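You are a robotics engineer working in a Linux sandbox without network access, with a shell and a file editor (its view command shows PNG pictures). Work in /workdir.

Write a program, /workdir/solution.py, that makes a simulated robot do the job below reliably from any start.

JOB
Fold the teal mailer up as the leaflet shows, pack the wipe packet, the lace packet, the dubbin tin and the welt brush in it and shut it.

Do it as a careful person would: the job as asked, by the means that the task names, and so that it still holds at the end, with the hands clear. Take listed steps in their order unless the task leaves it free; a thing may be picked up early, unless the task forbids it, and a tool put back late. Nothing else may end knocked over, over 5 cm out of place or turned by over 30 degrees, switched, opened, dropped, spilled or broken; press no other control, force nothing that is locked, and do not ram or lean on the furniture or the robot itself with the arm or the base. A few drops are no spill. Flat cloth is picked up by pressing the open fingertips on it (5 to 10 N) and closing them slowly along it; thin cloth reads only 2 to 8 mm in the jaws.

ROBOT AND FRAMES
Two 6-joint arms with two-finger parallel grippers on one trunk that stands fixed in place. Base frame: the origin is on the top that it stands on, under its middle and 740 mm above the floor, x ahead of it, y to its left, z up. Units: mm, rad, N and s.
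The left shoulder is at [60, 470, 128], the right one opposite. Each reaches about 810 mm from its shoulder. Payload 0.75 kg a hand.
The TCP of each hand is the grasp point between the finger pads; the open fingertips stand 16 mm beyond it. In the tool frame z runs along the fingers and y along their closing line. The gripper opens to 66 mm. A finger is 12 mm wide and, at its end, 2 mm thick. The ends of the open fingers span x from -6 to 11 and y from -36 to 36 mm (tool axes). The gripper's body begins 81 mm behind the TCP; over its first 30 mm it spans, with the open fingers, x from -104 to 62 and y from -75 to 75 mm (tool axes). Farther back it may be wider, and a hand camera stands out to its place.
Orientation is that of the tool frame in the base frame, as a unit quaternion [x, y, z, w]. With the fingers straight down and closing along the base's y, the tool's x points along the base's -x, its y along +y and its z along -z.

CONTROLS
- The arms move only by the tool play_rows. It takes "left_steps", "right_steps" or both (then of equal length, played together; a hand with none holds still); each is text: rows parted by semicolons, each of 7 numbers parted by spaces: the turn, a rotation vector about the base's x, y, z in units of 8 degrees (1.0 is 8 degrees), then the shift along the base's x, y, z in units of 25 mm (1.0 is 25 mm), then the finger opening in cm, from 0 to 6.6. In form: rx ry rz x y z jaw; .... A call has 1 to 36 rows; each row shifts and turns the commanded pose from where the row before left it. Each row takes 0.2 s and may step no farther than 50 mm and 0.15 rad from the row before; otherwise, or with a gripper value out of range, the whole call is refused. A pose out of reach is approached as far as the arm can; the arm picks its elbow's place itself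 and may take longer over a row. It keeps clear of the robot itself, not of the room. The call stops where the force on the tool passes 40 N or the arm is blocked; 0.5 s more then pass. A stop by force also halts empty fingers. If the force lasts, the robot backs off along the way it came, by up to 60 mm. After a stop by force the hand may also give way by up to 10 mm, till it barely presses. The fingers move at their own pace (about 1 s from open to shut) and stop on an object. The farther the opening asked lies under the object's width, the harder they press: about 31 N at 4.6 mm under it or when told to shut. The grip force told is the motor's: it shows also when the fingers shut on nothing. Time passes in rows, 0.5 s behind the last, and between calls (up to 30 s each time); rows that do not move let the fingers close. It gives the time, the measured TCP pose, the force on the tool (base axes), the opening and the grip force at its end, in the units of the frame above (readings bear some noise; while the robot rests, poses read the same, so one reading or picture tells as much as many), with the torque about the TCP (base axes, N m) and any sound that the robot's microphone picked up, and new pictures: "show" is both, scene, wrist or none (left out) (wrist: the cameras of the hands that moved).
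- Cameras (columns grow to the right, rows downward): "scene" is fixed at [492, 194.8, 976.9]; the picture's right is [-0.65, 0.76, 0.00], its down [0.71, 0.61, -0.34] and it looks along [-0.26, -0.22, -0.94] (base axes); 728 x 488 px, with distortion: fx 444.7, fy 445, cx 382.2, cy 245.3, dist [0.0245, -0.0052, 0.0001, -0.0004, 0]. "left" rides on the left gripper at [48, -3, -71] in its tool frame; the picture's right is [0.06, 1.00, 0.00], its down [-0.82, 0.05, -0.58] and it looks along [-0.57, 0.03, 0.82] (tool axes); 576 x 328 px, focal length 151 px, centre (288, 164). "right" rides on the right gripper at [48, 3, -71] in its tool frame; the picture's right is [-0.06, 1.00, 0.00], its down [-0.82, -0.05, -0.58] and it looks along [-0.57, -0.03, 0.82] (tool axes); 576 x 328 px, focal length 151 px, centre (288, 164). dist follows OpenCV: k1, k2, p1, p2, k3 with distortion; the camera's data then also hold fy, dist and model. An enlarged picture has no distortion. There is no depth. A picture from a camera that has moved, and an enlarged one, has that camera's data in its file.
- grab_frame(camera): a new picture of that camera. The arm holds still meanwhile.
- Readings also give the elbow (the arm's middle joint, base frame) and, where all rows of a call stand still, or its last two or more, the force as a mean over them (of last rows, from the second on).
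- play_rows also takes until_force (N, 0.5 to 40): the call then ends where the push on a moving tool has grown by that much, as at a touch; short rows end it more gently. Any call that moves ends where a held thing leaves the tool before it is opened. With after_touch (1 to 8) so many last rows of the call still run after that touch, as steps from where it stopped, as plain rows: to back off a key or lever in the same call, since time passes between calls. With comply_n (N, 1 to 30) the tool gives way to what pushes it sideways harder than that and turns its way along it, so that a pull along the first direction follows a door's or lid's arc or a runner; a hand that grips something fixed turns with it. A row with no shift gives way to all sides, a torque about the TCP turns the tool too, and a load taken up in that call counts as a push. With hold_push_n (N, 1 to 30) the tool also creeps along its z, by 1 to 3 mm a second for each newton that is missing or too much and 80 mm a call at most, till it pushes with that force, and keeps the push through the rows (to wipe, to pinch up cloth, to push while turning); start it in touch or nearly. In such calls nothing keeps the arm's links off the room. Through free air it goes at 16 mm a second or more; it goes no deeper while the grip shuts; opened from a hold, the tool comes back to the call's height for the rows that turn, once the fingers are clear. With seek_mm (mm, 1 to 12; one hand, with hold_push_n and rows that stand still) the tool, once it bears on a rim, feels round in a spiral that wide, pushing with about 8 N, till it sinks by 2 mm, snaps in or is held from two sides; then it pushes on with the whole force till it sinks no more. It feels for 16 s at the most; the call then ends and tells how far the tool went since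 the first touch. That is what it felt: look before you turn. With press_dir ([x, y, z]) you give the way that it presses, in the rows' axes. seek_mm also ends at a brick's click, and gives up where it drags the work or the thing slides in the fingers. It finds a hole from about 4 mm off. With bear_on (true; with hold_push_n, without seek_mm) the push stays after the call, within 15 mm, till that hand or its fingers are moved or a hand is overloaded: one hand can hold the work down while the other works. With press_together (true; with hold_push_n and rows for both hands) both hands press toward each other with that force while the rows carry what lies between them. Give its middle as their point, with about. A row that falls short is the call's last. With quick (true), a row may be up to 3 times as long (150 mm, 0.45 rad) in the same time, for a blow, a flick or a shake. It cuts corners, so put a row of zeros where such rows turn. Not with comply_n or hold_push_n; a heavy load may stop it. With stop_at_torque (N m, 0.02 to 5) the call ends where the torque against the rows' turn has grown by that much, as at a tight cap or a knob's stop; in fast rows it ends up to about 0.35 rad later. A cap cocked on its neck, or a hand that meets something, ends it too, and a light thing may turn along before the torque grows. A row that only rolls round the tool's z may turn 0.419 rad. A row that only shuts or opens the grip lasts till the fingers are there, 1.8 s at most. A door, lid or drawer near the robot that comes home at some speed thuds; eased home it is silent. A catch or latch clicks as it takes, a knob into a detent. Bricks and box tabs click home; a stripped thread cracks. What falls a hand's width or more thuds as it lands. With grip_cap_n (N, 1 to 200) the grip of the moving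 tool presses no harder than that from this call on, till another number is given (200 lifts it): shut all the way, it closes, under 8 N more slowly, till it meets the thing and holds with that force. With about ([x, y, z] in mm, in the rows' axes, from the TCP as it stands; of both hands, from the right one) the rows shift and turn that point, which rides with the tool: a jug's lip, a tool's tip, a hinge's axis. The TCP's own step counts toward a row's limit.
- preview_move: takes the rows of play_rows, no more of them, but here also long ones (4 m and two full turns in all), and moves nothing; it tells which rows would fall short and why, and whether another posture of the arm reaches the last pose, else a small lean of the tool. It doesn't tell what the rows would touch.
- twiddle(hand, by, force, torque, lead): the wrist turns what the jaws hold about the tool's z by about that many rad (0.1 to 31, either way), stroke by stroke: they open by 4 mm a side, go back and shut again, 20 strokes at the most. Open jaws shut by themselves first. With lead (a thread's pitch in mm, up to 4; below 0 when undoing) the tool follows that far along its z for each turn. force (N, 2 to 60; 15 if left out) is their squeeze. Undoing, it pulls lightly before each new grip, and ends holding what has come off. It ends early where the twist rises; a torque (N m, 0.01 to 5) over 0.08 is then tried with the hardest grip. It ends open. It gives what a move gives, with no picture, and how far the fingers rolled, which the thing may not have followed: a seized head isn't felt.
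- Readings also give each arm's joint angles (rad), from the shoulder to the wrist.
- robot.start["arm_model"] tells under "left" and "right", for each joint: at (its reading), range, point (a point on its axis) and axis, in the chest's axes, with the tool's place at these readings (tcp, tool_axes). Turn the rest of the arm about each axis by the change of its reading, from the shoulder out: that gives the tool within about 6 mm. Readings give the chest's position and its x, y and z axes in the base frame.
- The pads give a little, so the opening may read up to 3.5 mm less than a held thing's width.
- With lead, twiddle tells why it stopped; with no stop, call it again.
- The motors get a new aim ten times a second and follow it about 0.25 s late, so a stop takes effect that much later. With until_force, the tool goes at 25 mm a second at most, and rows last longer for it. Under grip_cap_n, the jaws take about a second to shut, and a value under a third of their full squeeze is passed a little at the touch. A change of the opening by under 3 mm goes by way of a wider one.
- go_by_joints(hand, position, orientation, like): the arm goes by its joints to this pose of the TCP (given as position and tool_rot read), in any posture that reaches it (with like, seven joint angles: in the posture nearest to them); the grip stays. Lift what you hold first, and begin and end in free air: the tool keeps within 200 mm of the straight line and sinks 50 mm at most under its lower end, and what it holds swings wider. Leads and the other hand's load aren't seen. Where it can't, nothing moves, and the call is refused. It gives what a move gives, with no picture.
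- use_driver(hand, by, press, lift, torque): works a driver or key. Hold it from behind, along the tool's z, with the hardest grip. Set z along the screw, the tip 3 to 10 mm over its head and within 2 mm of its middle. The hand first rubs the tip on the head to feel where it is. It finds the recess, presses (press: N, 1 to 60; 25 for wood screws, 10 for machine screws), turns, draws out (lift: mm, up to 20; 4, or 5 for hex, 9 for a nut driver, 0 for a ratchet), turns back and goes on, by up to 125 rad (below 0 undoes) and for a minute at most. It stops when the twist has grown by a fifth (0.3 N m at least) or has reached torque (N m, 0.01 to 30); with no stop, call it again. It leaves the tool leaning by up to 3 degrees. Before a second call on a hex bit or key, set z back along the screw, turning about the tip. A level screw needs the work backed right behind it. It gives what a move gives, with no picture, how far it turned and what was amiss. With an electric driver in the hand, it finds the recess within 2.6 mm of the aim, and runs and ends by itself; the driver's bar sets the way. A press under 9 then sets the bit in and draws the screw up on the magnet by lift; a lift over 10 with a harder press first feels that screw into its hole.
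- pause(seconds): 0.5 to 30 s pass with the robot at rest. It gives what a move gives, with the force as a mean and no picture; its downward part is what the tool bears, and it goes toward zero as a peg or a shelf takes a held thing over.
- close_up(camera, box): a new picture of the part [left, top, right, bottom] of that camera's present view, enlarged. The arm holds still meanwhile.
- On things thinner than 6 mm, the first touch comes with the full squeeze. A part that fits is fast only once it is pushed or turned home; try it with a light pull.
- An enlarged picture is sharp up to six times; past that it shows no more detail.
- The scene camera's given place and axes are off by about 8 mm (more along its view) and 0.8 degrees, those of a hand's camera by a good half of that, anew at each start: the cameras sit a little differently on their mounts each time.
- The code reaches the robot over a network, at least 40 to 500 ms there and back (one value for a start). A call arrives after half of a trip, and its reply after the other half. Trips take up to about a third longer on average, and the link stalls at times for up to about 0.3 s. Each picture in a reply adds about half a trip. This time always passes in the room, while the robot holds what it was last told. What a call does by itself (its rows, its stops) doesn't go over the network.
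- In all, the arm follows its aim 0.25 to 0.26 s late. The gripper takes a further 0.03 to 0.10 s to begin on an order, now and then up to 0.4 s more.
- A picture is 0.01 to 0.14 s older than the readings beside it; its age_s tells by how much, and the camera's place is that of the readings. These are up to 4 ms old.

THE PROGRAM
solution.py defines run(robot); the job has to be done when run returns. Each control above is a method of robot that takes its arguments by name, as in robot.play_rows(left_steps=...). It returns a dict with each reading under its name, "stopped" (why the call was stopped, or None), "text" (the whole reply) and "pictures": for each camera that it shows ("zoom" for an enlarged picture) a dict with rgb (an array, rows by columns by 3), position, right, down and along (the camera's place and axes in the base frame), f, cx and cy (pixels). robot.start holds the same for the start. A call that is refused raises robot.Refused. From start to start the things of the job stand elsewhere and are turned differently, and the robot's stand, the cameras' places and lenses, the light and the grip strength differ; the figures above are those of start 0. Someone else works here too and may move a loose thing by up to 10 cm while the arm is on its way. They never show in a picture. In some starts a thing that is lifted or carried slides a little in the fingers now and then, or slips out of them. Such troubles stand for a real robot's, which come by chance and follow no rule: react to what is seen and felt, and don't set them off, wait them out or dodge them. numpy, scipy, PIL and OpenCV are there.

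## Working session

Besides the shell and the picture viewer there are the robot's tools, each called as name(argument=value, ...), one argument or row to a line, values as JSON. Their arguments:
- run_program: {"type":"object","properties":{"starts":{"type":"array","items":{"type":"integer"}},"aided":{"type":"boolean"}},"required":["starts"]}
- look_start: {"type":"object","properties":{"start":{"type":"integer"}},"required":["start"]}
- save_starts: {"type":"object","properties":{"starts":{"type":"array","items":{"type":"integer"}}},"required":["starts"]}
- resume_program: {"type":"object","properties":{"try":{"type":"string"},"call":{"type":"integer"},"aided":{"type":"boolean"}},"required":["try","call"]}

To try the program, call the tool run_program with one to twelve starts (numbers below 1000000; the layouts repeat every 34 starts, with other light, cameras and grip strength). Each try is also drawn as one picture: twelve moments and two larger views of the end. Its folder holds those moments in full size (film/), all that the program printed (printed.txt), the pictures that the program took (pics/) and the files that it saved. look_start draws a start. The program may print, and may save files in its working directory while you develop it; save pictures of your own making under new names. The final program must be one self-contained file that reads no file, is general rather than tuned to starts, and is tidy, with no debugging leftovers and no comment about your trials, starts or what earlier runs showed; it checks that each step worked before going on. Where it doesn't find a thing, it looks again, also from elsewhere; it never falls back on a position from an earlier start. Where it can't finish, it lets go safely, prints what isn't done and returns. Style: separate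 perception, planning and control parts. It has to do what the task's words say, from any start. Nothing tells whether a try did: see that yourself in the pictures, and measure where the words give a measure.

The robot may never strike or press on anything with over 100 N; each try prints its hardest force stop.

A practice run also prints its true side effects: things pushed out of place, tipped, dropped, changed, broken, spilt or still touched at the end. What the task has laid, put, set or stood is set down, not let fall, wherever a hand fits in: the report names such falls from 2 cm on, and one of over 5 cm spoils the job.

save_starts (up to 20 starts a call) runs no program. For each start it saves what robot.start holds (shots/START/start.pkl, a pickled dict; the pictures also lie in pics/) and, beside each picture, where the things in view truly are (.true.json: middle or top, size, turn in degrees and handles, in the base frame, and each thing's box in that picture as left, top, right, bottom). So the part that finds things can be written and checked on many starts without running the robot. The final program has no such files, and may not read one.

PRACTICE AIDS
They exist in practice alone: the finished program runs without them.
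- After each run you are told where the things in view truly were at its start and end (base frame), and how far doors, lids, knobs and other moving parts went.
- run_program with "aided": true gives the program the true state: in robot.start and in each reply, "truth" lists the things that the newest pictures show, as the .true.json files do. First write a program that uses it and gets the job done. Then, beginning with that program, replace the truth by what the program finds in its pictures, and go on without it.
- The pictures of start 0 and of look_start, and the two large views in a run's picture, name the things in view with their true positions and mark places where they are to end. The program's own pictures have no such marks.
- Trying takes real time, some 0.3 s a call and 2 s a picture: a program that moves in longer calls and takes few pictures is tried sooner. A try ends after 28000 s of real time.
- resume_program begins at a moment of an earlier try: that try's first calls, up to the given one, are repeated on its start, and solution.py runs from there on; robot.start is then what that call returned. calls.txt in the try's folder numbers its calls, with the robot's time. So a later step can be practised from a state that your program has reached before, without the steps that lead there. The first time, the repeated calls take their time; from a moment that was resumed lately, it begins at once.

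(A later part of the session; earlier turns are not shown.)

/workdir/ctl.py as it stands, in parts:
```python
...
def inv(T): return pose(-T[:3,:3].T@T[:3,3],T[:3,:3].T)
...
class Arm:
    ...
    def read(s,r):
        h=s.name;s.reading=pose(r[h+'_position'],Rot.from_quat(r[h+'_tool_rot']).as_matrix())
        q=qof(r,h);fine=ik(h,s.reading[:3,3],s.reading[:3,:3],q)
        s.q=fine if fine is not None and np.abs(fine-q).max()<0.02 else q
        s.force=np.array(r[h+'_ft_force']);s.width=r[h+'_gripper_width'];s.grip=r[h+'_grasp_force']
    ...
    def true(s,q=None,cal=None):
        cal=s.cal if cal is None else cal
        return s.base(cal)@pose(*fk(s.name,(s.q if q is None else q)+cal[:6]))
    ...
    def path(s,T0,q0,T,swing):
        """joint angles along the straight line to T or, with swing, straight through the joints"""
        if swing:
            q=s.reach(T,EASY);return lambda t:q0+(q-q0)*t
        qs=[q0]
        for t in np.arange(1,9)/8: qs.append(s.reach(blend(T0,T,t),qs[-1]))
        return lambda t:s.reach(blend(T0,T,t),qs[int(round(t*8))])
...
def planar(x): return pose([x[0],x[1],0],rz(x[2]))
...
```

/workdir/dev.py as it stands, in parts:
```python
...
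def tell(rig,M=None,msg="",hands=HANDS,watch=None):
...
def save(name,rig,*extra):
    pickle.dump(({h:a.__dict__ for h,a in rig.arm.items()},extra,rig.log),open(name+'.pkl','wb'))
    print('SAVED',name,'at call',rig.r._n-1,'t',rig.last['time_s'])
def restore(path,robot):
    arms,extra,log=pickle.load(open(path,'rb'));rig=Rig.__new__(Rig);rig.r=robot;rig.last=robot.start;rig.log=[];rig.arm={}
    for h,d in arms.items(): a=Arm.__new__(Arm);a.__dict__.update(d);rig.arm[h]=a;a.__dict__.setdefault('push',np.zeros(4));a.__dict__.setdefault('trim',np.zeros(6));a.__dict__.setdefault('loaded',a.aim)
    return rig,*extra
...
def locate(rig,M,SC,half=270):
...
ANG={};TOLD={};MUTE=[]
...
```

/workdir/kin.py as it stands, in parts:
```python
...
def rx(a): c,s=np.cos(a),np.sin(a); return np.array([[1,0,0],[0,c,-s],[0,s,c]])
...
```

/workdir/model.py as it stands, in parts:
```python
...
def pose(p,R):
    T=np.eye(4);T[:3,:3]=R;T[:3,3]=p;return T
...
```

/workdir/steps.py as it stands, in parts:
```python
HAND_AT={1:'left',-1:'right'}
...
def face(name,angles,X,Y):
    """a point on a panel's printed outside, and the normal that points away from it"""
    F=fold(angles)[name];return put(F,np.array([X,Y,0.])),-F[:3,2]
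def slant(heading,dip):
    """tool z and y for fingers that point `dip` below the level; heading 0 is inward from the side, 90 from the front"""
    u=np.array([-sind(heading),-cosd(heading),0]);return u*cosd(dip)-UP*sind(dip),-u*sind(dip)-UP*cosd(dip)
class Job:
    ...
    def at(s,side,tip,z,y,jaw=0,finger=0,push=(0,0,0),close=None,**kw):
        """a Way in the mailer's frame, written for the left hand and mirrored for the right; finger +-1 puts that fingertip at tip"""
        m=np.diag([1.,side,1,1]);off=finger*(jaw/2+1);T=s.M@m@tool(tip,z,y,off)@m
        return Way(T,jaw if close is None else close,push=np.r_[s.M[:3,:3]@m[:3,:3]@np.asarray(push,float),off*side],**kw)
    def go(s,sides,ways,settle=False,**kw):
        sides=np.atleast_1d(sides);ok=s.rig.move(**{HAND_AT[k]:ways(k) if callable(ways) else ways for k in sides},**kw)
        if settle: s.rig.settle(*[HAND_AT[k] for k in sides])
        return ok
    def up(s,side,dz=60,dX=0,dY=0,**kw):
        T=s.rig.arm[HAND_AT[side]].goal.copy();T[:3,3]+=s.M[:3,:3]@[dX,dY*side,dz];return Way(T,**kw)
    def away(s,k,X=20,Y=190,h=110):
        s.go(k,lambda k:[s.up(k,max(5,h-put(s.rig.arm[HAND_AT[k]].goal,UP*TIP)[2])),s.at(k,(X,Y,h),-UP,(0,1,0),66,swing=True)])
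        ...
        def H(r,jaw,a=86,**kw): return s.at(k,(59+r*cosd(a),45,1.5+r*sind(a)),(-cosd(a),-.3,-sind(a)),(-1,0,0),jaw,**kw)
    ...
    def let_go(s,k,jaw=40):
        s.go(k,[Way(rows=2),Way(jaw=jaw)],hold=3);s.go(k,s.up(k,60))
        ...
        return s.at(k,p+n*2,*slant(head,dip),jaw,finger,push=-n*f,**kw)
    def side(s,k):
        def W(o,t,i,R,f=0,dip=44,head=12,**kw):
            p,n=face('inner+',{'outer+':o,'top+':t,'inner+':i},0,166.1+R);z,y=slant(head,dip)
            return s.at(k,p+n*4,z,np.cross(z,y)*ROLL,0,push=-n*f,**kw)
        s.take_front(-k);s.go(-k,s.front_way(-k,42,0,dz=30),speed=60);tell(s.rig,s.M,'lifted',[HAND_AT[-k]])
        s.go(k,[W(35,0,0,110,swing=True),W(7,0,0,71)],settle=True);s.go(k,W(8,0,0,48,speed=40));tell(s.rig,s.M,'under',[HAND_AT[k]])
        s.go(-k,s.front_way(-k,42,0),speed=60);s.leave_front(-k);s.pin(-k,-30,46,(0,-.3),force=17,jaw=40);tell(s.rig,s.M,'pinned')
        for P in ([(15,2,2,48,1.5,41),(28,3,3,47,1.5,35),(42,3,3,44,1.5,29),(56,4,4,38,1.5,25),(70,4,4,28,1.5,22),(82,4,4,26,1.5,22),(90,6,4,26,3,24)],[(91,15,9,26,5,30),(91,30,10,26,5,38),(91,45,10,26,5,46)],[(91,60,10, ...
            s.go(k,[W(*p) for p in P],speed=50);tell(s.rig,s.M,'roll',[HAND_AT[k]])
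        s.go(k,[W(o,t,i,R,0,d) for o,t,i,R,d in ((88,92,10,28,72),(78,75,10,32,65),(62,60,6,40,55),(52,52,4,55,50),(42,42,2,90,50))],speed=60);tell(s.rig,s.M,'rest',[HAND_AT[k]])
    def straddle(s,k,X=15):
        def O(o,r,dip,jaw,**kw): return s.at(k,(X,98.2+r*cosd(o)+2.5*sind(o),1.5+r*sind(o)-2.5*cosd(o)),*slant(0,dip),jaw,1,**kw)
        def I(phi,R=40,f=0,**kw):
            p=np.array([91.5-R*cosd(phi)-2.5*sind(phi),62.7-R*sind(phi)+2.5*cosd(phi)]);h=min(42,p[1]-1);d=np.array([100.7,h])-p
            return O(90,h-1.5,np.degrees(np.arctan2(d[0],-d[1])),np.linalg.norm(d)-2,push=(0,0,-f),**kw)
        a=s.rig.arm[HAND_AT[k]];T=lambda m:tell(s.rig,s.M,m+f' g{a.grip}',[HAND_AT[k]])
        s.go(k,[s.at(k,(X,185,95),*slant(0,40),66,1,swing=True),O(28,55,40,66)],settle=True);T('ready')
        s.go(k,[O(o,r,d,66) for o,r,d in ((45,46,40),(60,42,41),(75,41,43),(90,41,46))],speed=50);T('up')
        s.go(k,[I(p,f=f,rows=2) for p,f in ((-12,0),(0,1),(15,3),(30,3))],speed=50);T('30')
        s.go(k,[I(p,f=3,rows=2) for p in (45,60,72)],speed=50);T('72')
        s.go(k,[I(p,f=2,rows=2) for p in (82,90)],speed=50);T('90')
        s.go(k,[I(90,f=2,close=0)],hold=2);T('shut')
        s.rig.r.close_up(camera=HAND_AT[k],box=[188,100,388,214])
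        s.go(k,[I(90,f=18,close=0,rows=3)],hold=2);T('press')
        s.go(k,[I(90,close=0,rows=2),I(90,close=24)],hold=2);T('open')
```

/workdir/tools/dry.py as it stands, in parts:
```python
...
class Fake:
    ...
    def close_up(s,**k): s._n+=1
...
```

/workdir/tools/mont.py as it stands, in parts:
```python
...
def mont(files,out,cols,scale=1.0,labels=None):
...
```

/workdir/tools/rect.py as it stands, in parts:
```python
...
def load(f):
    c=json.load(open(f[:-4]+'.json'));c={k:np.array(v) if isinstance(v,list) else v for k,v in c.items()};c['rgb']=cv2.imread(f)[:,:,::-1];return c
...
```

View /workdir/runs/041_start23/film.png

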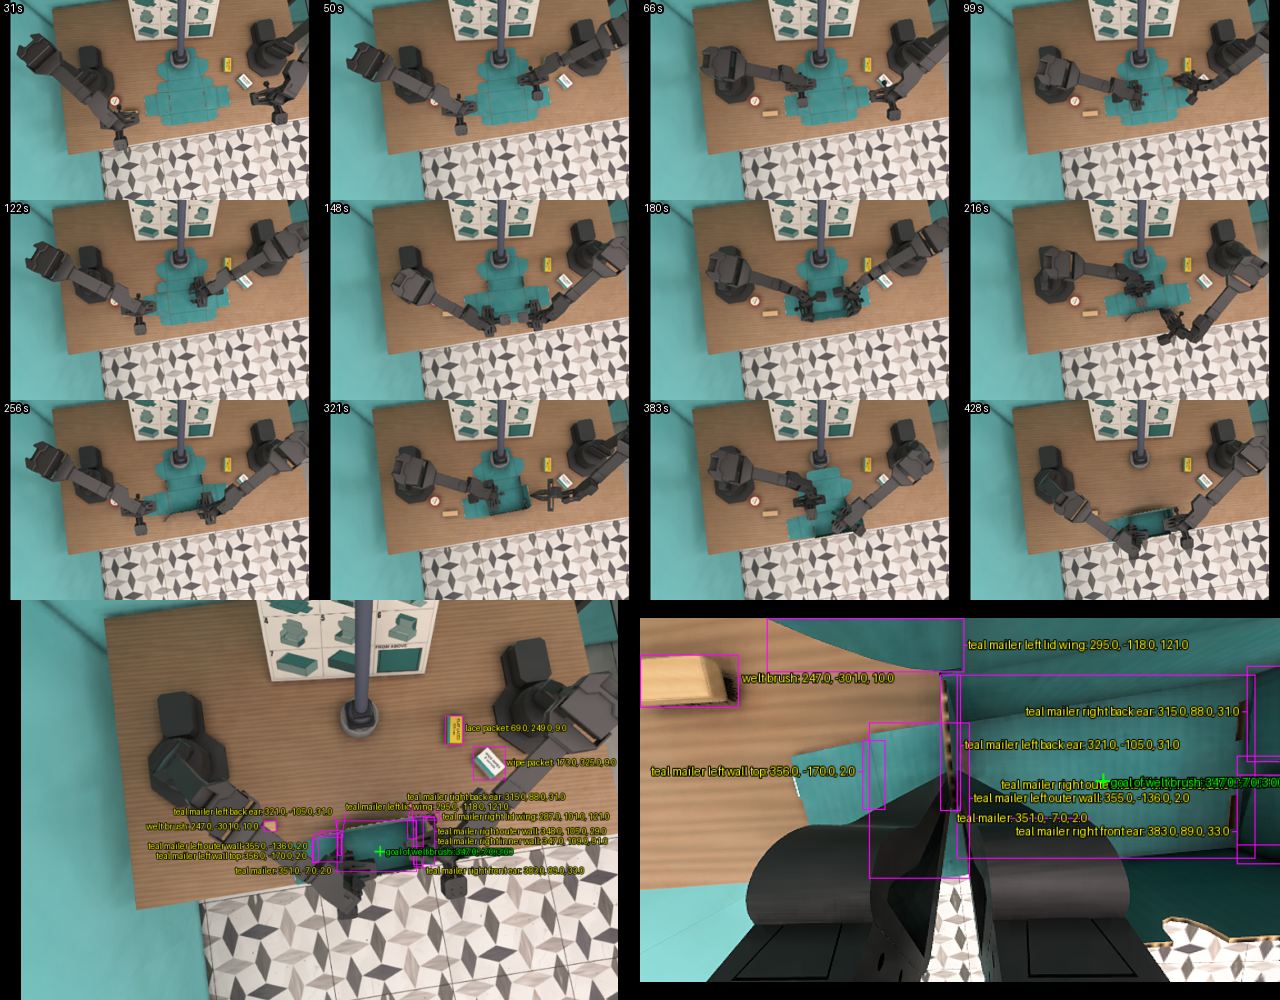

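View /workdir/runs/041_start23/pics/211_zoom.png

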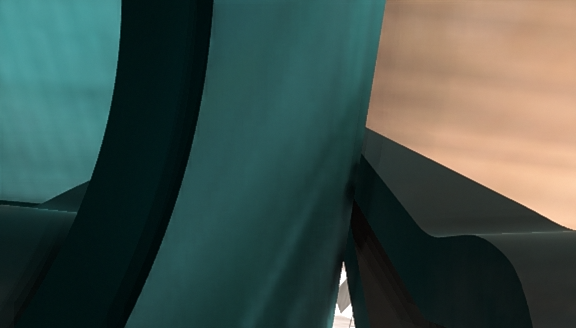

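```bash
cd /workdir && python3 - <<'E'
s=open('steps.py').read()
i=s.index('    def straddle(')
s=s[:i]+'''    def straddle(s,k,X=10,R=37):
        def P(o,t,i): p,n=face('inner+',{'outer+':o,'top+':t,'inner+':i},X,166.1+R);return p+n*1.2,n
        def A(o,t,i,dip,f=0,**kw): p,n=P(o,t,i);return s.at(k,p,*slant(0,dip),50,-1,push=-n*f,**kw)
        def I(t,i,f=0,**kw):
            p,n=P(90,t,i);w=100.9-p[1];drop=min(np.sqrt(max(52**2-w*w,0)),max(1,p[2]-38))
            return s.at(k,p,*slant(0,np.degrees(np.arctan2(w,drop))),np.hypot(w,drop)-2,-1,push=(0,0,-f),**kw)
        a=s.rig.arm[HAND_AT[k]];T=lambda m:tell(s.rig,s.M,m+f' g{a.grip}',[HAND_AT[k]])
        s.go(k,[A(15,45,5,35,swing=True),A(30,45,5,28)],settle=True);T('ready')
        s.go(k,[A(o,47,4,d,f) for o,d,f in ((45,28,.5),(60,30,1),(75,35,1.5),(90,42,2))],speed=50);T('up')
        s.go(k,[I(t,i,f) for t,i,f in ((62,4,2),(76,5,3),(88,8,4))],speed=50);T('flat')
        s.go(k,[I(90,i,4,rows=2) for i in (20,32,45)],speed=50);T('45')
        s.go(k,[I(90,i,3,rows=2) for i in (60,72)],speed=50);T('72')
        s.go(k,[I(90,i,2,rows=2) for i in (82,90)],speed=50);T('90')
        s.go(k,[I(90,90,2,close=0)],hold=2);T('shut')
        s.rig.r.close_up(camera=HAND_AT[k],box=[188,100,388,214])
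        s.go(k,[I(90,90,15,close=0,rows=3)],hold=2);T('press')
        s.go(k,[I(90,90,close=0,rows=2),I(90,90,close=24)],hold=2);T('open')
'''
open('steps.py','w').write(s)
E
cat > e.py <<'E'
@quiet
def run(robot):
    rig,M,SC=restore('/workdir/runs/041_start23/d.pkl',robot);J=Job(rig,M)
    def loc(): ANG.update(TOLD);J.M=locate(rig,J.M,SC)
    tell(rig)
    J.straddle(1)
    J.go(1,J.up(1,80));tell(rig,J.M,'end');save('e',rig,J.M,SC)
E
./mk runs/041_start23/d.pkl
```

```text
ready g0 t=4 gap 192 low 23 66 mast 334 l q4<1.4 q3,5=1.5,-0.9 r q4<1.6 q3,5=0.3,0.8 
up g0 t=7 gap 95 low 31 66 mast 325 l q4<0.9 q3,5=1.1,-0.2 r q4<1.6 q3,5=0.3,0.8 
flat g0 t=9 gap 76 low 73 66 mast 312 l q4<0.8 q3,5=0.4,0.5 r q4<1.6 q3,5=0.3,0.8 
45 g0 t=11 gap 32 low 75 66 mast 303 l q4<1.2 q3,5=-0.0,0.9 r q4<1.6 q3,5=0.3,0.8 
72 g0 t=12 gap 34 low 74 66 mast 304 l q4<1.2 q3,5=-0.0,0.9 r q4<1.6 q3,5=0.3,0.8 
90 g0 t=14 gap 43 low 71 66 mast 306 l q4<1.1 q3,5=-0.0,0.9 r q4<1.6 q3,5=0.3,0.8 
shut g0 t=15 gap 51 low 71 66 mast 307 l q4<1.1 q3,5=-0.0,0.9 r q4<1.6 q3,5=0.3,0.8 
press g0 t=17 gap 51 low 71 66 mast 307 l q4<1.1 q3,5=-0.0,0.9 r q4<1.6 q3,5=0.3,0.8 
open g0 t=19 gap 51 low 70 66 mast 307 l q4<1.1 q3,5=-0.0,0.9 r q4<1.6 q3,5=0.3,0.8 
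end t=20 gap 51 low 97 66 mast 307 l q4<1.3 q3,5=-0.0,0.9 r q4<1.6 q3,5=0.3,0.8 
```

resume_program(
  try="041_start23",
  call=160,
  aided=true,
)

```text
start 23: the program ran to its end; ended at 425 s after 12 calls; force stops 0; side effects: kit mailer left back ear is still touched; picture: runs/042_start23/film.png
truly, at the start (base frame, mm): teal mailer middle [228.0, 7.0, 2.0], turned 88.0 degrees; wipe packet middle [173.0, 325.0, 9.0], turned 32.0 degrees; teal mailer inside top [224.0, 7.0, 3.0], turned 88.0 degrees; lace packet middle [69.0, 249.0, 9.0], turned -11.0 degrees; dubbin tin middle [171.0, -372.0, 9.0], turned -29.0 degrees; welt brush middle [247.0, -301.0, 10.0], turned 85.0 degrees; teal mailer left front ear middle [313.0, -117.0, 2.0], turned to -0.0 degrees (shut 90.0, open 0.0); teal mailer right front ear middle [320.0, 125.0, 2.0], turned to -0.0 degrees (shut 90.0, open 0.0); teal mailer left inner wall middle [222.0, -190.0, 2.0], turned to 0.0 degrees (shut 90.0, open 0.0); teal mailer front wall middle [317.0, 4.0, 2.0], turned to 0.0 degrees (shut 90.0, open 0.0); teal mailer left wall top middle [223.0, -156.0, 2.0], turned to 0.0 degrees (shut 90.0, open 0.0); teal mailer left outer wall middle [224.0, -122.0, 2.0], turned to -0.0 degrees (shut 90.0, open 0.0); teal mailer right outer wall middle [232.0, 135.0, 2.0], turned to -0.0 degrees (shut 90.0, open 0.0); teal mailer right wall top middle [233.0, 169.0, 2.0], turned to 0.0 degrees (shut 90.0, open 0.0); teal mailer right inner wall middle [234.0, 203.0, 2.0], turned to 0.0 degrees (shut 90.0, open 0.0); teal mailer right back ear middle [143.0, 130.0, 2.0], turned to 0.0 degrees (shut 90.0, open 0.0)
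truly, at the end (base frame, mm): teal mailer middle [346.0, 0.0, 2.0], turned 95.0 degrees; wipe packet middle [173.0, 325.0, 9.0], turned 32.0 degrees; teal mailer inside top [342.0, -1.0, 3.0], turned 95.0 degrees; lace packet middle [69.0, 249.0, 9.0], turned -11.0 degrees; welt brush middle [247.0, -301.0, 10.0], turned 85.0 degrees; teal mailer left back ear middle [320.0, -102.0, 32.0], turned to 80.8 degrees (shut 90.0, open 0.0); teal mailer left front ear middle [389.0, -90.0, 32.0], turned to 94.2 degrees (shut 90.0, open 0.0); teal mailer left outer wall middle [357.0, -129.0, 2.0], turned to 0.7 degrees (shut 90.0, open 0.0); teal mailer right inner wall middle [337.0, 106.0, 64.0], turned to 55.4 degrees (shut 90.0, open 0.0); teal mailer left wall top middle [360.0, -163.0, 2.0], turned to 0.0 degrees (shut 90.0, open 0.0); teal mailer right lid wing middle [273.0, 103.0, 121.0], turned to 0.4 degrees (shut 90.0, open 0.0); teal mailer right wall top middle [335.0, 135.0, 52.0], turned to 56.3 degrees (shut 90.0, open 0.0); teal mailer left lid wing middle [291.0, -115.0, 121.0], turned to 0.5 degrees (shut 90.0, open 0.0); teal mailer right front ear middle [373.0, 98.0, 32.0], turned to 88.8 degrees (shut 90.0, open 0.0); teal mailer right outer wall middle [336.0, 117.0, 25.0], turned to 50.5 degrees (shut 90.0, open 0.0); teal mailer right back ear middle [304.0, 92.0, 32.0], turned to 89.1 degrees (shut 90.0, open 0.0)
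truly, parts that move: teal mailer left front ear turns from 90 (shut) to 0 (open) degrees: -0 at the start, -0 to 94.5 on the way, 94.2 at the end; teal mailer right front ear turns from 90 (shut) to 0 (open) degrees: -0 at the start, -0 to 99.8 on the way, 88.8 at the end; teal mailer left inner wall turns from 90 (shut) to 0 (open) degrees: 0 at the start, 0 to 0 on the way, -0 at the end; teal mailer front wall turns from 90 (shut) to 0 (open) degrees: 0 at the start, 0 to 86.7 on the way, 85.8 at the end; teal mailer left wall top turns from 90 (shut) to 0 (open) degrees: 0 at the start, -0.1 to 0 on the way, 0 at the end; teal mailer left outer wall turns from 90 (shut) to 0 (open) degrees: -0 at the start, -0 to 0.8 on the way, 0.7 at the end; teal mailer right outer wall turns from 90 (shut) to 0 (open) degrees: -0 at the start, -0 to 90.8 on the way, 50.5 at the end; teal mailer right wall top turns from 90 (shut) to 0 (open) degrees: 0 at the start, 0 to 98.3 on the way, 56.3 at the end
```

```bash
cd /workdir && ./lg
```

```text
runs/042_start23
 #0 l(363 260 159) e(1 1 -1) F(2 -2 -0) w66 r(334 -102 33) e(2 -1 -0) F(3 7 7) w2 | (351 -1 2) 92 0 back=88 bear-=83 front=86 fear-=94 inner+=1 lid=-1
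ready g0.0 #2 l(10 174 52) e(-0 -0 -0) F(3 -1 -3) w50 | (351 -1 2) 92 0 bear+=85 fear+=94 outer+=43 top+=48
up g0.1 #3 l(9 82 72) e(-1 -1 -1) F(-2 3 1) w50 | (350 -2 2) 92 0 bear+=89 outer+=88 top+=51
flat g0.6 #4 l(10 80 48) e(-0 3 -2) F(-3 2 3) w50 | (350 -2 2) 92 0 inner+=9 outer+=86 top+=93
45 g0.3 #5 l(9 82 38) e(-1 -0 -0) F(-2 3 3) w35 | (350 -2 2) 92 0 fear+=90 inner+=37 outer+=88 top+=98
72 g1.2 #6 l(6 87 26) e(-3 -2 -2) F(1 -5 -0) w22 | (350 -2 2) 93 0 inner+=63
90 g17.6 #7 l(6 89 27) e(-4 -5 2) F(4 -8 2) w15 | (350 -2 2) 93 0 inner+=92 top+=78
shut g27.8 #8 l(6 90 27) e(-4 -5 2) F(2 -6 2) w14 | (350 -2 2) 93 0 inner+=94 top+=76
press g26.5 #10 l(6 90 27) e(-4 -4 2) F(4 -7 22) w14 | (350 -2 2) 93 0 inner+=97 top+=75
open g0.9 #11 l(10 91 29) e(-0 -4 4) F(1 -2 -0) w25 | (350 -2 2) 93 0 inner+=91 top+=73
end #12 l(9 96 104) e(-0 1 -1) F(1 0 -2) w24 r(-16 -102 34) e(2 -3 1) F(1 2 4) w2 | (346 0 2) 95 0 bear-=81 inner+=55 outer+=50 top+=56
SAVED e at call 12 t 424.2
```

```bash
cd /workdir; ls runs/042_start23/pics runs/042_start23/film | head -40; cat tools/mont.py; python3 - <<'E'
import json
T=json.load(open('/workdir/shots/23/pics/000_scene.true.json')) if __import__('os').path.exists('/workdir/shots/23/pics/000_scene.true.json') else None
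T=T if isinstance(T,list) else T.get('things',T)
for t in T:
    if 'inner' in t['name'] or 'top' in t['name'] or 'outer' in t['name'] or t['name']=='teal mailer' or 'inside' in t['name']: print(t)
E
```

```text
runs/042_start23/film:
00_281s.png
01_300s.png
02_300s.png
03_321s.png
04_340s.png
05_361s.png
06_361s.png
07_382s.png
08_402s.png
09_425s.png
10_425s.png
11_425s.png

runs/042_start23/pics:
200_zoom.json
200_zoom.png
210_zoom.json
210_zoom.png
import sys,cv2,numpy as np
def mont(files,out,cols,scale=1.0,labels=None):
    ims=[cv2.imread(f) if isinstance(f,str) else f for f in files]
    ims=[cv2.resize(i,None,fx=scale,fy=scale,interpolation=cv2.INTER_AREA if scale<1 else cv2.INTER_CUBIC) for i in ims]
    h=max(i.shape[0] for i in ims);w=max(i.shape[1] for i in ims)
    rows=(len(ims)+cols-1)//cols
    M=np.zeros((rows*h,cols*w,3),np.uint8)
    for k,i in enumerate(ims):
        r,c=divmod(k,cols);M[r*h:r*h+i.shape[0],c*w:c*w+i.shape[1]]=i
        l=labels[k] if labels else (files[k][-28:] if isinstance(files[k],str) else str(k))
        cv2.putText(M,l,(c*w+4,r*h+14),0,0.45,(0,0,0),3);cv2.putText(M,l,(c*w+4,r*h+14),0,0.45,(0,255,255),1)
    cv2.imwrite(out,M)
if __name__=='__main__':
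    mont(sys.argv[4:],sys.argv[1],int(sys.argv[2]),float(sys.argv[3]))
{'name': 'teal mailer', 'centre': [228.0, 7.0, 2.0], 'size': [196.0, 118.0, 3.0], 'yaw': 88.0, 'tilt': 0, 'foot_top_z': [0.0, 3.0], 'box': [383, 214, 480, 279]}
{'name': 'teal mailer inside', 'top': [224.0, 7.0, 3.0], 'size': [152.0, 91.0], 'yaw': 88.0}
{'name': 'teal mailer left inner wall', 'centre': [222.0, -190.0, 2.0], 'handles': [[222.0, -212.0, 2.0]], 'moves': 'turns', 'axis': [-1.0, 0.03, 0.0], 'pivot': [223.0, -160.0, 2.0], 'now': 0.0, 'shut_open': [90.0, 0.0], 'box': [326, 230, 359, 284]}
{'name': 'teal mailer left wall top', 'centre': [223.0, -156.0, 2.0], 'moves': 'turns', 'axis': [-1.0, 0.03, 0.0], 'pivot': [223.0, -153.0, 2.0], 'now': 0.0, 'shut_open': [90.0, 0.0], 'box': [353, 230, 362, 282]}
{'name': 'teal mailer left outer wall', 'centre': [224.0, -122.0, 2.0], 'moves': 'turns', 'axis': [-1.0, 0.03, 0.0], 'pivot': [225.0, -92.0, 2.0], 'now': -0.0, 'shut_open': [90.0, 0.0], 'box': [356, 225, 390, 283]}
{'name': 'teal mailer right outer wall', 'centre': [232.0, 135.0, 2.0], 'moves': 'turns', 'axis': [1.0, -0.03, 0.0], 'pivot': [231.0, 105.0, 2.0], 'now': -0.0, 'shut_open': [90.0, 0.0], 'box': [472, 210, 508, 268]}
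{'name': 'teal mailer right wall top', 'centre': [233.0, 169.0, 2.0], 'moves': 'turns', 'axis': [1.0, -0.03, 0.0], 'pivot': [233.0, 166.0, 2.0], 'now': 0.0, 'shut_open': [90.0, 0.0], 'box': [500, 212, 509, 263]}
{'name': 'teal mailer right inner wall', 'centre': [234.0, 203.0, 2.0], 'handles': [[234.0, 225.0, 2.0]], 'moves': 'turns', 'axis': [1.0, -0.03, 0.0], 'pivot': [233.0, 173.0, 2.0], 'now': 0.0, 'shut_open': [90.0, 0.0], 'box': [502, 209, 537, 260]}
```

```bash
cd /workdir && python3 - <<'E'
import json,cv2,numpy as np,glob,sys
sys.path.insert(0,'tools')
from mont import mont
# rectified view of a flat side flap from the wrist pictures of the calibration run
import pickle
print(sorted(glob.glob('runs/008_start23/pics/*.png'))[:30])
mont(['runs/042_start23/pics/210_zoom.png']+sorted(glob.glob('runs/008_start23/pics/*left.png'))[1:4],'view/m.png',2,1.0)
E
```

```text
['runs/008_start23/pics/000_left.png', 'runs/008_start23/pics/000_right.png', 'runs/008_start23/pics/000_scene.png', 'runs/008_start23/pics/003_left.png', 'runs/008_start23/pics/003_right.png', 'runs/008_start23/pics/005_left.png', 'runs/008_start23/pics/005_right.png', 'runs/008_start23/pics/006_left.png', 'runs/008_start23/pics/006_right.png', 'runs/008_start23/pics/008_left.png', 'runs/008_start23/pics/008_right.png', 'runs/008_start23/pics/009_left.png', 'runs/008_start23/pics/009_right.png', 'runs/008_start23/pics/011_left.png', 'runs/008_start23/pics/011_right.png', 'runs/008_start23/pics/012_scene.png', 'runs/008_start23/pics/015_zoom.png', 'runs/008_start23/pics/017_zoom.png']
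```

View /workdir/view/m.png

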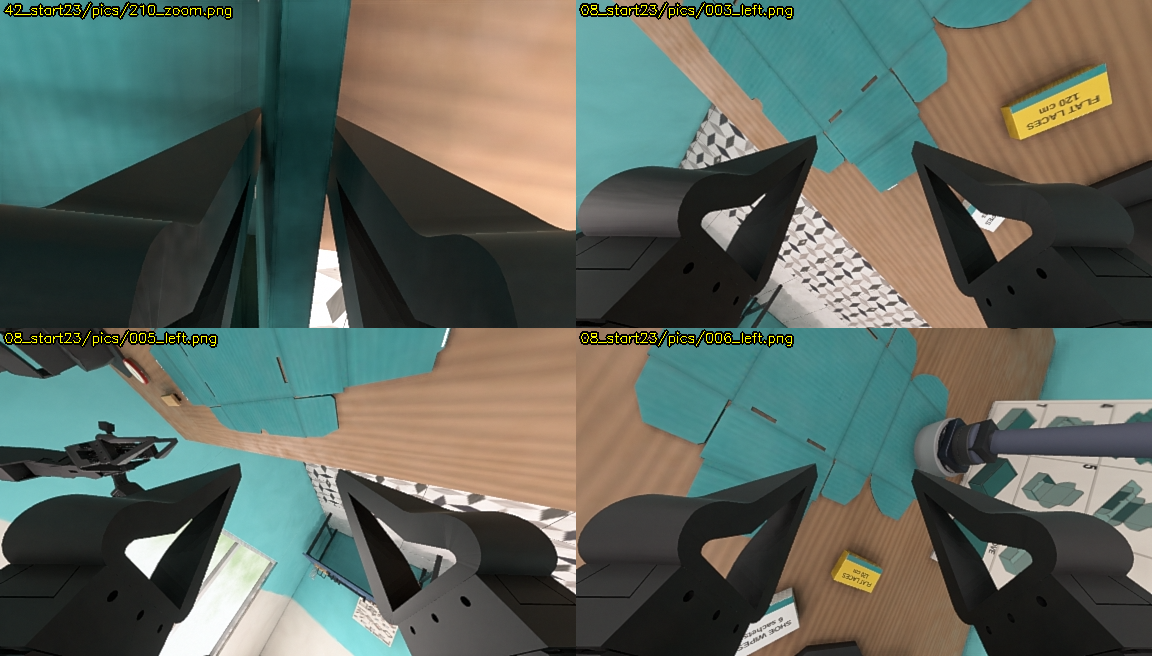

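```bash
cd /workdir && python3 - <<'E'
s=open('steps.py').read()
i=s.index("        s.rig.r.close_up(camera=HAND_AT[k],box=[188,100,388,214])")
s=s[:i]+'''        s.rig.r.close_up(camera=HAND_AT[-k],box=[450,30,576,250])
        s.go(k,[I(90,90,-6,close=0,rows=2)],hold=2);T('lift')
        s.go(k,[I(90,90,-12,close=0,rows=2)],hold=2);T('lift')
        s.go(k,[I(90,90,0,close=0,rows=2)],hold=2);T('down')
        s.go(k,[I(90,90,close=22)],hold=2);T('open')
        R=51
        s.go(k,[I(90,90,close=22)],hold=2);T('low')
        s.go(k,[I(90,90,close=0)],hold=4);T('shut')
        s.rig.r.close_up(camera=HAND_AT[-k],box=[450,30,576,250])
        s.go(k,[I(90,90,15,close=0,rows=3)],hold=2);T('press')
        s.go(k,[I(90,90,close=0,rows=2),I(90,90,close=24)],hold=2);T('open')
'''
open('steps.py','w').write(s)
E
./mk
```

```text
(no output)
```

resume_program(
  try="041_start23",
  call=160,
  aided=true,
)

```text
start 23: the program ran to its end; ended at 440 s after 22 calls; force stops 0; side effects: kit mailer left back ear is still touched; picture: runs/043_start23/film.png
truly, at the start (base frame, mm): teal mailer middle [228.0, 7.0, 2.0], turned 88.0 degrees; wipe packet middle [173.0, 325.0, 9.0], turned 32.0 degrees; teal mailer inside top [224.0, 7.0, 3.0], turned 88.0 degrees; lace packet middle [69.0, 249.0, 9.0], turned -11.0 degrees; dubbin tin middle [171.0, -372.0, 9.0], turned -29.0 degrees; welt brush middle [247.0, -301.0, 10.0], turned 85.0 degrees; teal mailer left front ear middle [313.0, -117.0, 2.0], turned to -0.0 degrees (shut 90.0, open 0.0); teal mailer right front ear middle [320.0, 125.0, 2.0], turned to -0.0 degrees (shut 90.0, open 0.0); teal mailer left inner wall middle [222.0, -190.0, 2.0], turned to 0.0 degrees (shut 90.0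, open 0.0); teal mailer front wall middle [317.0, 4.0, 2.0], turned to 0.0 degrees (shut 90.0, open 0.0); teal mailer left wall top middle [223.0, -156.0, 2.0], turned to 0.0 degrees (shut 90.0, open 0.0); teal mailer left outer wall middle [224.0, -122.0, 2.0], turned to -0.0 degrees (shut 90.0, open 0.0); teal mailer right outer wall middle [232.0, 135.0, 2.0], turned to -0.0 degrees (shut 90.0, open 0.0); teal mailer right wall top middle [233.0, 169.0, 2.0], turned to 0.0 degrees (shut 90.0, open 0.0); teal mailer right inner wall middle [234.0, 203.0, 2.0], turned to 0.0 degrees (shut 90.0, open 0.0); teal mailer right back ear middle [143.0, 130.0, 2.0], turned to 0.0 degrees (shut 90.0, open 0.0)
truly, at the end (base frame, mm): teal mailer middle [350.0, -3.0, 2.0], turned 92.0 degrees; wipe packet middle [173.0, 325.0, 9.0], turned 32.0 degrees; teal mailer inside top [346.0, -3.0, 3.0], turned 92.0 degrees; lace packet middle [69.0, 249.0, 9.0], turned -11.0 degrees; welt brush middle [247.0, -301.0, 10.0], turned 85.0 degrees; teal mailer left back ear middle [321.0, -102.0, 32.0], turned to 82.9 degrees (shut 90.0, open 0.0); teal mailer right wall top middle [346.0, 92.0, 63.0], turned to 80.0 degrees (shut 90.0, open 0.0); teal mailer left front ear middle [389.0, -94.0, 32.0], turned to 94.2 degrees (shut 90.0, open 0.0); teal mailer left outer wall middle [356.0, -132.0, 2.0], turned to 0.8 degrees (shut 90.0, open 0.0); teal mailer right lid wing middle [282.0, 104.0, 121.0], turned to 0.3 degrees (shut 90.0, open 0.0); teal mailer right inner wall middle [346.0, 88.0, 34.0], turned to 99.2 degrees (shut 90.0, open 0.0); teal mailer right outer wall middle [346.0, 96.0, 32.0], turned to 89.6 degrees (shut 90.0, open 0.0); teal mailer left wall top middle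 [357.0, -166.0, 2.0], turned to 0.0 degrees (shut 90.0, open 0.0); teal mailer right front ear middle [381.0, 94.0, 32.0], turned to 89.5 degrees (shut 90.0, open 0.0); teal mailer right back ear middle [313.0, 91.0, 32.0], turned to 89.5 degrees (shut 90.0, open 0.0); teal mailer left lid wing middle [291.0, -115.0, 121.0], turned to 0.5 degrees (shut 90.0, open 0.0)
truly, parts that move: teal mailer left front ear turns from 90 (shut) to 0 (open) degrees: -0 at the start, -0 to 94.3 on the way, 94.2 at the end; teal mailer right front ear turns from 90 (shut) to 0 (open) degrees: -0 at the start, -0 to 94.2 on the way, 89.5 at the end; teal mailer left inner wall turns from 90 (shut) to 0 (open) degrees: 0 at the start, 0 to 0 on the way, -0 at the end; teal mailer front wall turns from 90 (shut) to 0 (open) degrees: 0 at the start, 0 to 85.8 on the way, 85.8 at the end; teal mailer left wall top turns from 90 (shut) to 0 (open) degrees: 0 at the start, 0 to 0 on the way, 0 at the end; teal mailer left outer wall turns from 90 (shut) to 0 (open) degrees: -0 at the start, -0 to 1.4 on the way, 0.8 at the end; teal mailer right outer wall turns from 90 (shut) to 0 (open) degrees: -0 at the start, -0 to 89.9 on the way, 89.6 at the end; teal mailer right wall top turns from 90 (shut) to 0 (open) degrees: 0 at the start, 0 to 98.3 on the way, 80 at the end
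```

```bash
cd /workdir && ./lg; d=$(ls -d runs/* | tail -1); python3 tools/mont.py view/m.png 2 1.4 $(ls $d/pics/*zoom.png | tail -2)
```

```text
runs/043_start23
 #0 l(363 260 159) e(1 1 -1) F(2 -2 -0) w66 r(334 -102 33) e(2 -1 -0) F(3 7 7) w2 | (351 -1 2) 92 0 back=88 bear-=83 front=86 fear-=94 inner+=1 lid=-1 top+=48
ready g0.0 #5 l(8 173 52) e(-2 -1 0) F(-1 -1 1) w50 | (351 -2 2) 92 0 bear+=85 fear+=94 outer+=43
up g0.4 #6 l(8 83 73) e(-2 -1 -0) F(-3 2 0) w50 | (350 -2 2) 92 0 bear+=89 outer+=88 top+=51
flat g0.2 #7 l(9 81 48) e(-1 3 -2) F(-2 2 2) w50 | (350 -2 2) 92 0 inner+=8 outer+=85 top+=93
45 g0.0 #8 l(8 82 39) e(-2 -0 1) F(-2 4 2) w35 | (350 -2 2) 92 0 fear+=90 inner+=36 outer+=88 top+=98
72 g1.1 #9 l(9 87 31) e(-1 -2 3) F(5 -6 2) w20 | (351 -3 2) 92 0 inner+=62
90 g17.0 #10 l(7 89 30) e(-3 -6 5) F(3 -7 4) w15 | (350 -3 2) 92 0 inner+=89 top+=80
shut g27.6 #11 l(7 89 30) e(-3 -5 5) F(4 -7 4) w14 | (350 -3 2) 92 0 inner+=92 top+=78
lift g27.5 #13 l(9 89 32) e(-1 -5 6) F(0 -2 -2) w12 | (351 -3 2) 92 0 inner+=100 top+=73
lift g26.7 #14 l(12 88 35) e(2 -6 10) F(0 1 -6) w10 | (353 -4 4) 91 1 bear-=86 inner+=109 outer+=90 outer-=1 top+=69
down g24.0 #15 l(9 90 30) e(-1 -4 5) F(2 -4 10) w9 | (352 -4 2) 92 0 bear-=84 inner+=108 top+=72
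open g0.1 #16 l(8 94 25) e(-2 -1 0) F(-0 0 1) w22 | (351 -4 2) 92 0 inner+=102 top+=77
low g0.1 #17 l(9 94 12) e(-1 -1 1) F(0 -1 2) w22 | (351 -4 2) 92 0 
shut g28.1 #18 l(7 91 12) e(-3 -4 1) F(1 -3 5) w9 | (351 -3 2) 92 0 inner+=101 top+=80
press g27.6 #20 l(7 91 12) e(-3 -3 1) F(3 -7 16) w9 | (350 -3 2) 92 0 
open g0.0 #21 l(11 93 13) e(1 -2 2) F(-1 1 -1) w24 | (350 -3 2) 92 0 inner+=99
end #22 l(10 97 90) e(-0 2 -1) F(0 -1 -2) w24 r(-16 -102 33) e(2 -3 0) F(1 1 4) w2 | (350 -3 2) 92 0 
SAVED e at call 22 t 439.6
```

View /workdir/view/m.png

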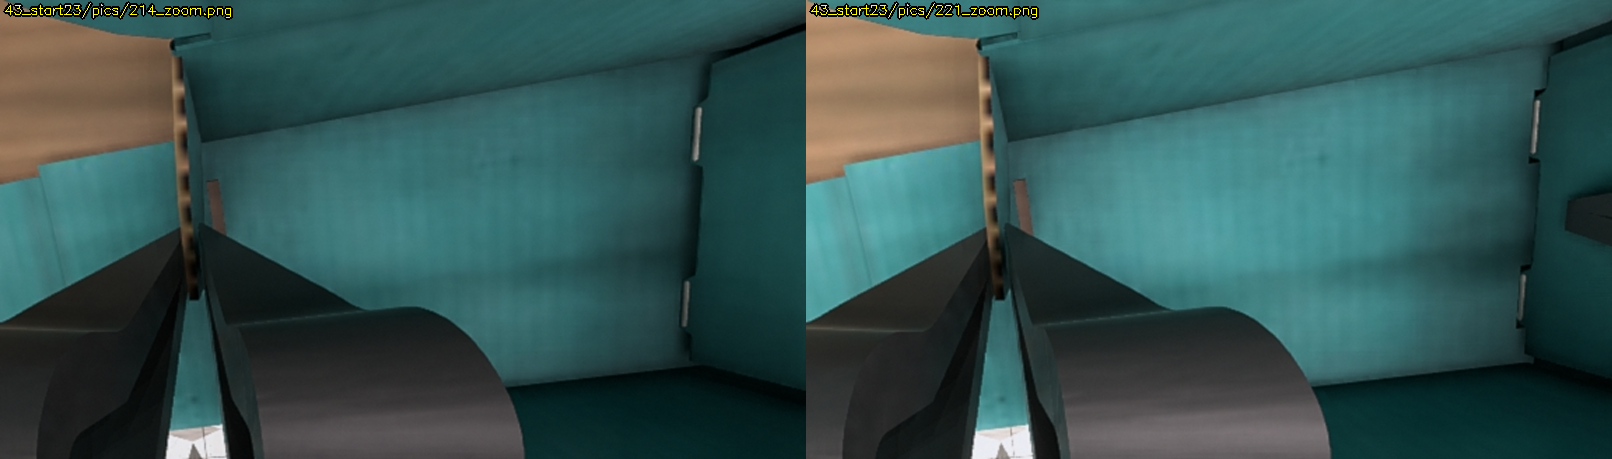

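```bash
cd /workdir
python3 - <<'E'
s=open('steps.py').read()
i=s.index("    def side(s,k):")
s=s[:i]+'''    def wall_way(s,k,jaw,Z=30,X=10,**kw): return s.at(k,(X,95.2,Z),(0,-.12,-1),(0,1,0),jaw,**kw)
    def take_wall(s,k):
        s.go(k,[s.wall_way(k,36,100,swing=True),s.wall_way(k,36)],settle=True);s.go(k,s.wall_way(k,0),hold=2,grip_cap_n=200)
    def side(s,k,lift,lower):
        def W(o,t,i,R,f=0,dip=44,head=12,**kw):
            p,n=face('inner+',{'outer+':o,'top+':t,'inner+':i},0,166.1+R);z,y=slant(head,dip)
            return s.at(k,p+n*4,z,np.cross(z,y)*ROLL,0,push=-n*f,**kw)
        lift();tell(s.rig,s.M,'lifted',[HAND_AT[-k]])
        s.go(k,[W(35,0,0,110,swing=True),W(7,0,0,71)],settle=True);s.go(k,W(8,0,0,48,speed=40));tell(s.rig,s.M,'under',[HAND_AT[k]])
        lower();tell(s.rig,s.M,'pinned')
        for P in ([(15,2,2,48,1.5,41),(28,3,3,47,1.5,35),(42,3,3,44,1.5,29),(56,4,4,38,1.5,25),(70,4,4,28,1.5,22),(82,4,4,26,1.5,22),(90,6,4,26,3,24)],[(91,15,9,26,5,30),(91,30,10,26,5,38),(91,45,10,26,5,46)],[(91,60,10,26,5,54),(91,75,10,26,4.5,62),(91,90,10,26,4.5,68),(91,100,12,26,5,72)]):
            s.go(k,[W(*p) for p in P],speed=50);tell(s.rig,s.M,'roll',[HAND_AT[k]])
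        s.go(k,[W(o,t,i,R,0,d) for o,t,i,R,d in ((88,92,10,28,72),(78,75,10,32,65),(62,60,6,40,55),(52,52,4,55,50),(42,42,2,90,50))],speed=60);tell(s.rig,s.M,'rest',[HAND_AT[k]])
    def second_side(s,k):
        def lift():
            w=s.wall_way(-k,0);H=s.M@pose([0,-k*100,0],np.eye(3));w.pose=H@pose([0,0,2],rx(k*.08))@inv(H)@w.pose;s.go(-k,w,speed=40,settle=True)
        s.side(k,lift,lambda:s.go(-k,[s.wall_way(-k,0),s.wall_way(-k,0,push=(0,0,-12),rows=2)],speed=40))
    def straddle(s,k,X=10,R=44):
        def P(o,t,i): p,n=face('inner+',{'outer+':o,'top+':t,'inner+':i},X,166.1+R);return p+n*1.2,n
        def A(o,t,i,dip,f=0,**kw): p,n=P(o,t,i);return s.at(k,p,*slant(0,dip),57,-1,push=-n*f,**kw)
        def I(t,i,f=0,**kw):
            p,n=P(90,t,i);w=100.9-p[1];drop=min(np.sqrt(max(59**2-w*w,0)),max(1,p[2]-38))
            return s.at(k,p,*slant(0,np.degrees(np.arctan2(w,drop))),np.hypot(w,drop)-2,-1,push=(0,0,-f),**kw)
        a=s.rig.arm[HAND_AT[k]];T=lambda m:tell(s.rig,s.M,m+f' g{a.grip}',[HAND_AT[k]])
        s.go(k,[A(15,45,5,35,swing=True),A(30,45,5,28)],settle=True);T('ready')
        s.go(k,[A(o,47,4,d,f) for o,d,f in ((45,28,.5),(60,30,1),(75,35,1.5),(90,42,2))],speed=50);T('up')
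        s.go(k,[I(t,i,f) for t,i,f in ((62,4,2),(76,5,3),(88,8,3.5))],speed=50);T('flat')
        s.go(k,[I(90,i,3.5,rows=2) for i in (20,32,45)],speed=50);T('45')
        s.go(k,[I(88,60,2,rows=2),I(84,76,0,rows=2)],speed=50);T('72')
        s.go(k,[I(78,92,-2,rows=2),I(78,102,-4,rows=2,close=0)],speed=50,hold=3);T('shut')
        s.go(k,[I(78,102,-8,close=0)],hold=3);T('lift')
        s.go(k,[I(90,90,8,close=0,rows=3)],hold=2);T('press')
        s.go(k,[I(90,90,close=0,rows=2),I(90,90,close=24)],hold=2);T('open')
'''
open('steps.py','w').write(s)
E
cat > e.py <<'E'
@quiet
def run(robot):
    rig,M,SC=restore('/workdir/runs/043_start23/e.pkl',robot);J=Job(rig,M)
    def loc(): ANG.update(TOLD);J.M=locate(rig,J.M,SC)
    tell(rig)
    J.take_wall(1);J.let_go(-1,24);J.away(-1,X=30,Y=260,h=160);tell(rig,J.M,'free');loc()
    J.M=planar([230,0,0]);J.go(1,J.wall_way(1,0,Z=32),speed=70,settle=True);tell(rig,J.M,'carried');loc()
    J.second_side(-1);loc()
    J.straddle(-1)
    J.go(-1,J.up(-1,80));J.let_go(1,30);J.away([1,-1],X=30,Y=260,h=160);tell(rig,J.M,'end');loc();save('f',rig,J.M,SC)
E
./mk runs/043_start23/e.pkl
```

```text
free t=9 gap 54 low 73 66 mast 308 l q4<1.2 q3,5=0.0,0.9 r q4<1.9 q3,5=-0.0,0.5 
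carried t=11 gap 239 low 75 208 mast 205 l q4<1.0 q3,5=0.0,1.0 r q4<1.4 q3,5=-0.0,0.5 
lifted t=12 gap 268 low 75 208 mast 209 l q4<0.8 q3,5=0.1,1.0 r q4<1.4 q3,5=-0.0,0.5 
under t=19 gap 260 low 75 29 mast 209 l q4<0.8 q3,5=0.1,1.0 r q4<1.4 q3,5=1.3,-2.4 
pinned t=20 gap 251 low 75 29 mast 205 l q4<0.9 q3,5=0.0,1.0 r q4<0.8 q3,5=1.3,-2.4 
roll t=25 gap 130 low 75 37 mast 205 l q4<0.9 q3,5=0.0,1.0 r q4<1.0 q3,5=1.7,-2.4 
roll t=26 gap 108 low 75 89 mast 205 l q4<0.9 q3,5=0.0,1.0 r q4<0.8 q3,5=1.0,-1.7 
roll t=28 gap 52 low 75 95 mast 179 l q4<0.9 q3,5=0.0,1.0 r q4<0.8 q3,5=0.2,-0.9 
rest t=32 gap 58 low 75 102 mast 180 l q4<0.9 q3,5=0.0,1.0 r q4<0.9 q3,5=0.8,-1.5 
ready g0 t=36 gap 180 low 75 25 mast 205 l q4<0.9 q3,5=0.0,1.0 r q4<0.9 q3,5=1.8,-1.1 
up g0 t=39 gap 96 low 75 35 mast 205 l q4<0.9 q3,5=0.0,1.0 r q4<0.9 q3,5=1.4,-0.3 
flat g0 t=41 gap 76 low 75 74 mast 205 l q4<0.9 q3,5=0.0,1.0 r q4<0.6 q3,5=0.3,0.8 
45 g0 t=43 gap 36 low 75 78 mast 194 l q4<0.9 q3,5=0.0,1.0 r q4<1.1 q3,5=-0.0,1.1 
72 g0 t=44 gap 38 low 75 69 mast 195 l q4<0.9 q3,5=0.0,1.0 r q4<1.0 q3,5=-0.0,1.1 
shut g0 t=47 gap 48 low 75 66 mast 199 l q4<0.9 q3,5=0.0,1.0 r q4<1.0 q3,5=0.0,1.1 
lift g0 t=48 gap 58 low 75 66 mast 203 l q4<0.9 q3,5=0.0,1.0 r q4<0.9 q3,5=0.0,1.1 
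press g0 t=50 gap 58 low 75 64 mast 203 l q4<0.9 q3,5=0.0,1.0 r q4<0.9 q3,5=0.0,1.1 
open g0 t=52 gap 58 low 75 63 mast 203 l q4<0.9 q3,5=0.0,1.0 r q4<0.9 q3,5=0.0,1.1 
end t=59 gap 57 low 73 90 mast 203 l q4<1.4 q3,5=-0.1,0.8 r q4<1.4 q3,5=-0.0,0.8 
```

```bash
cd /workdir && sed -i "s/{'outer+':o,'top+':t,'inner+':i},0,166.1+R);z,y=slant(head,dip)/{'outer+':o,'top+':t,'inner+':i},12,166.1+R);z,y=slant(head,dip)/" steps.py && ./mk
```

```text
(no output)
```

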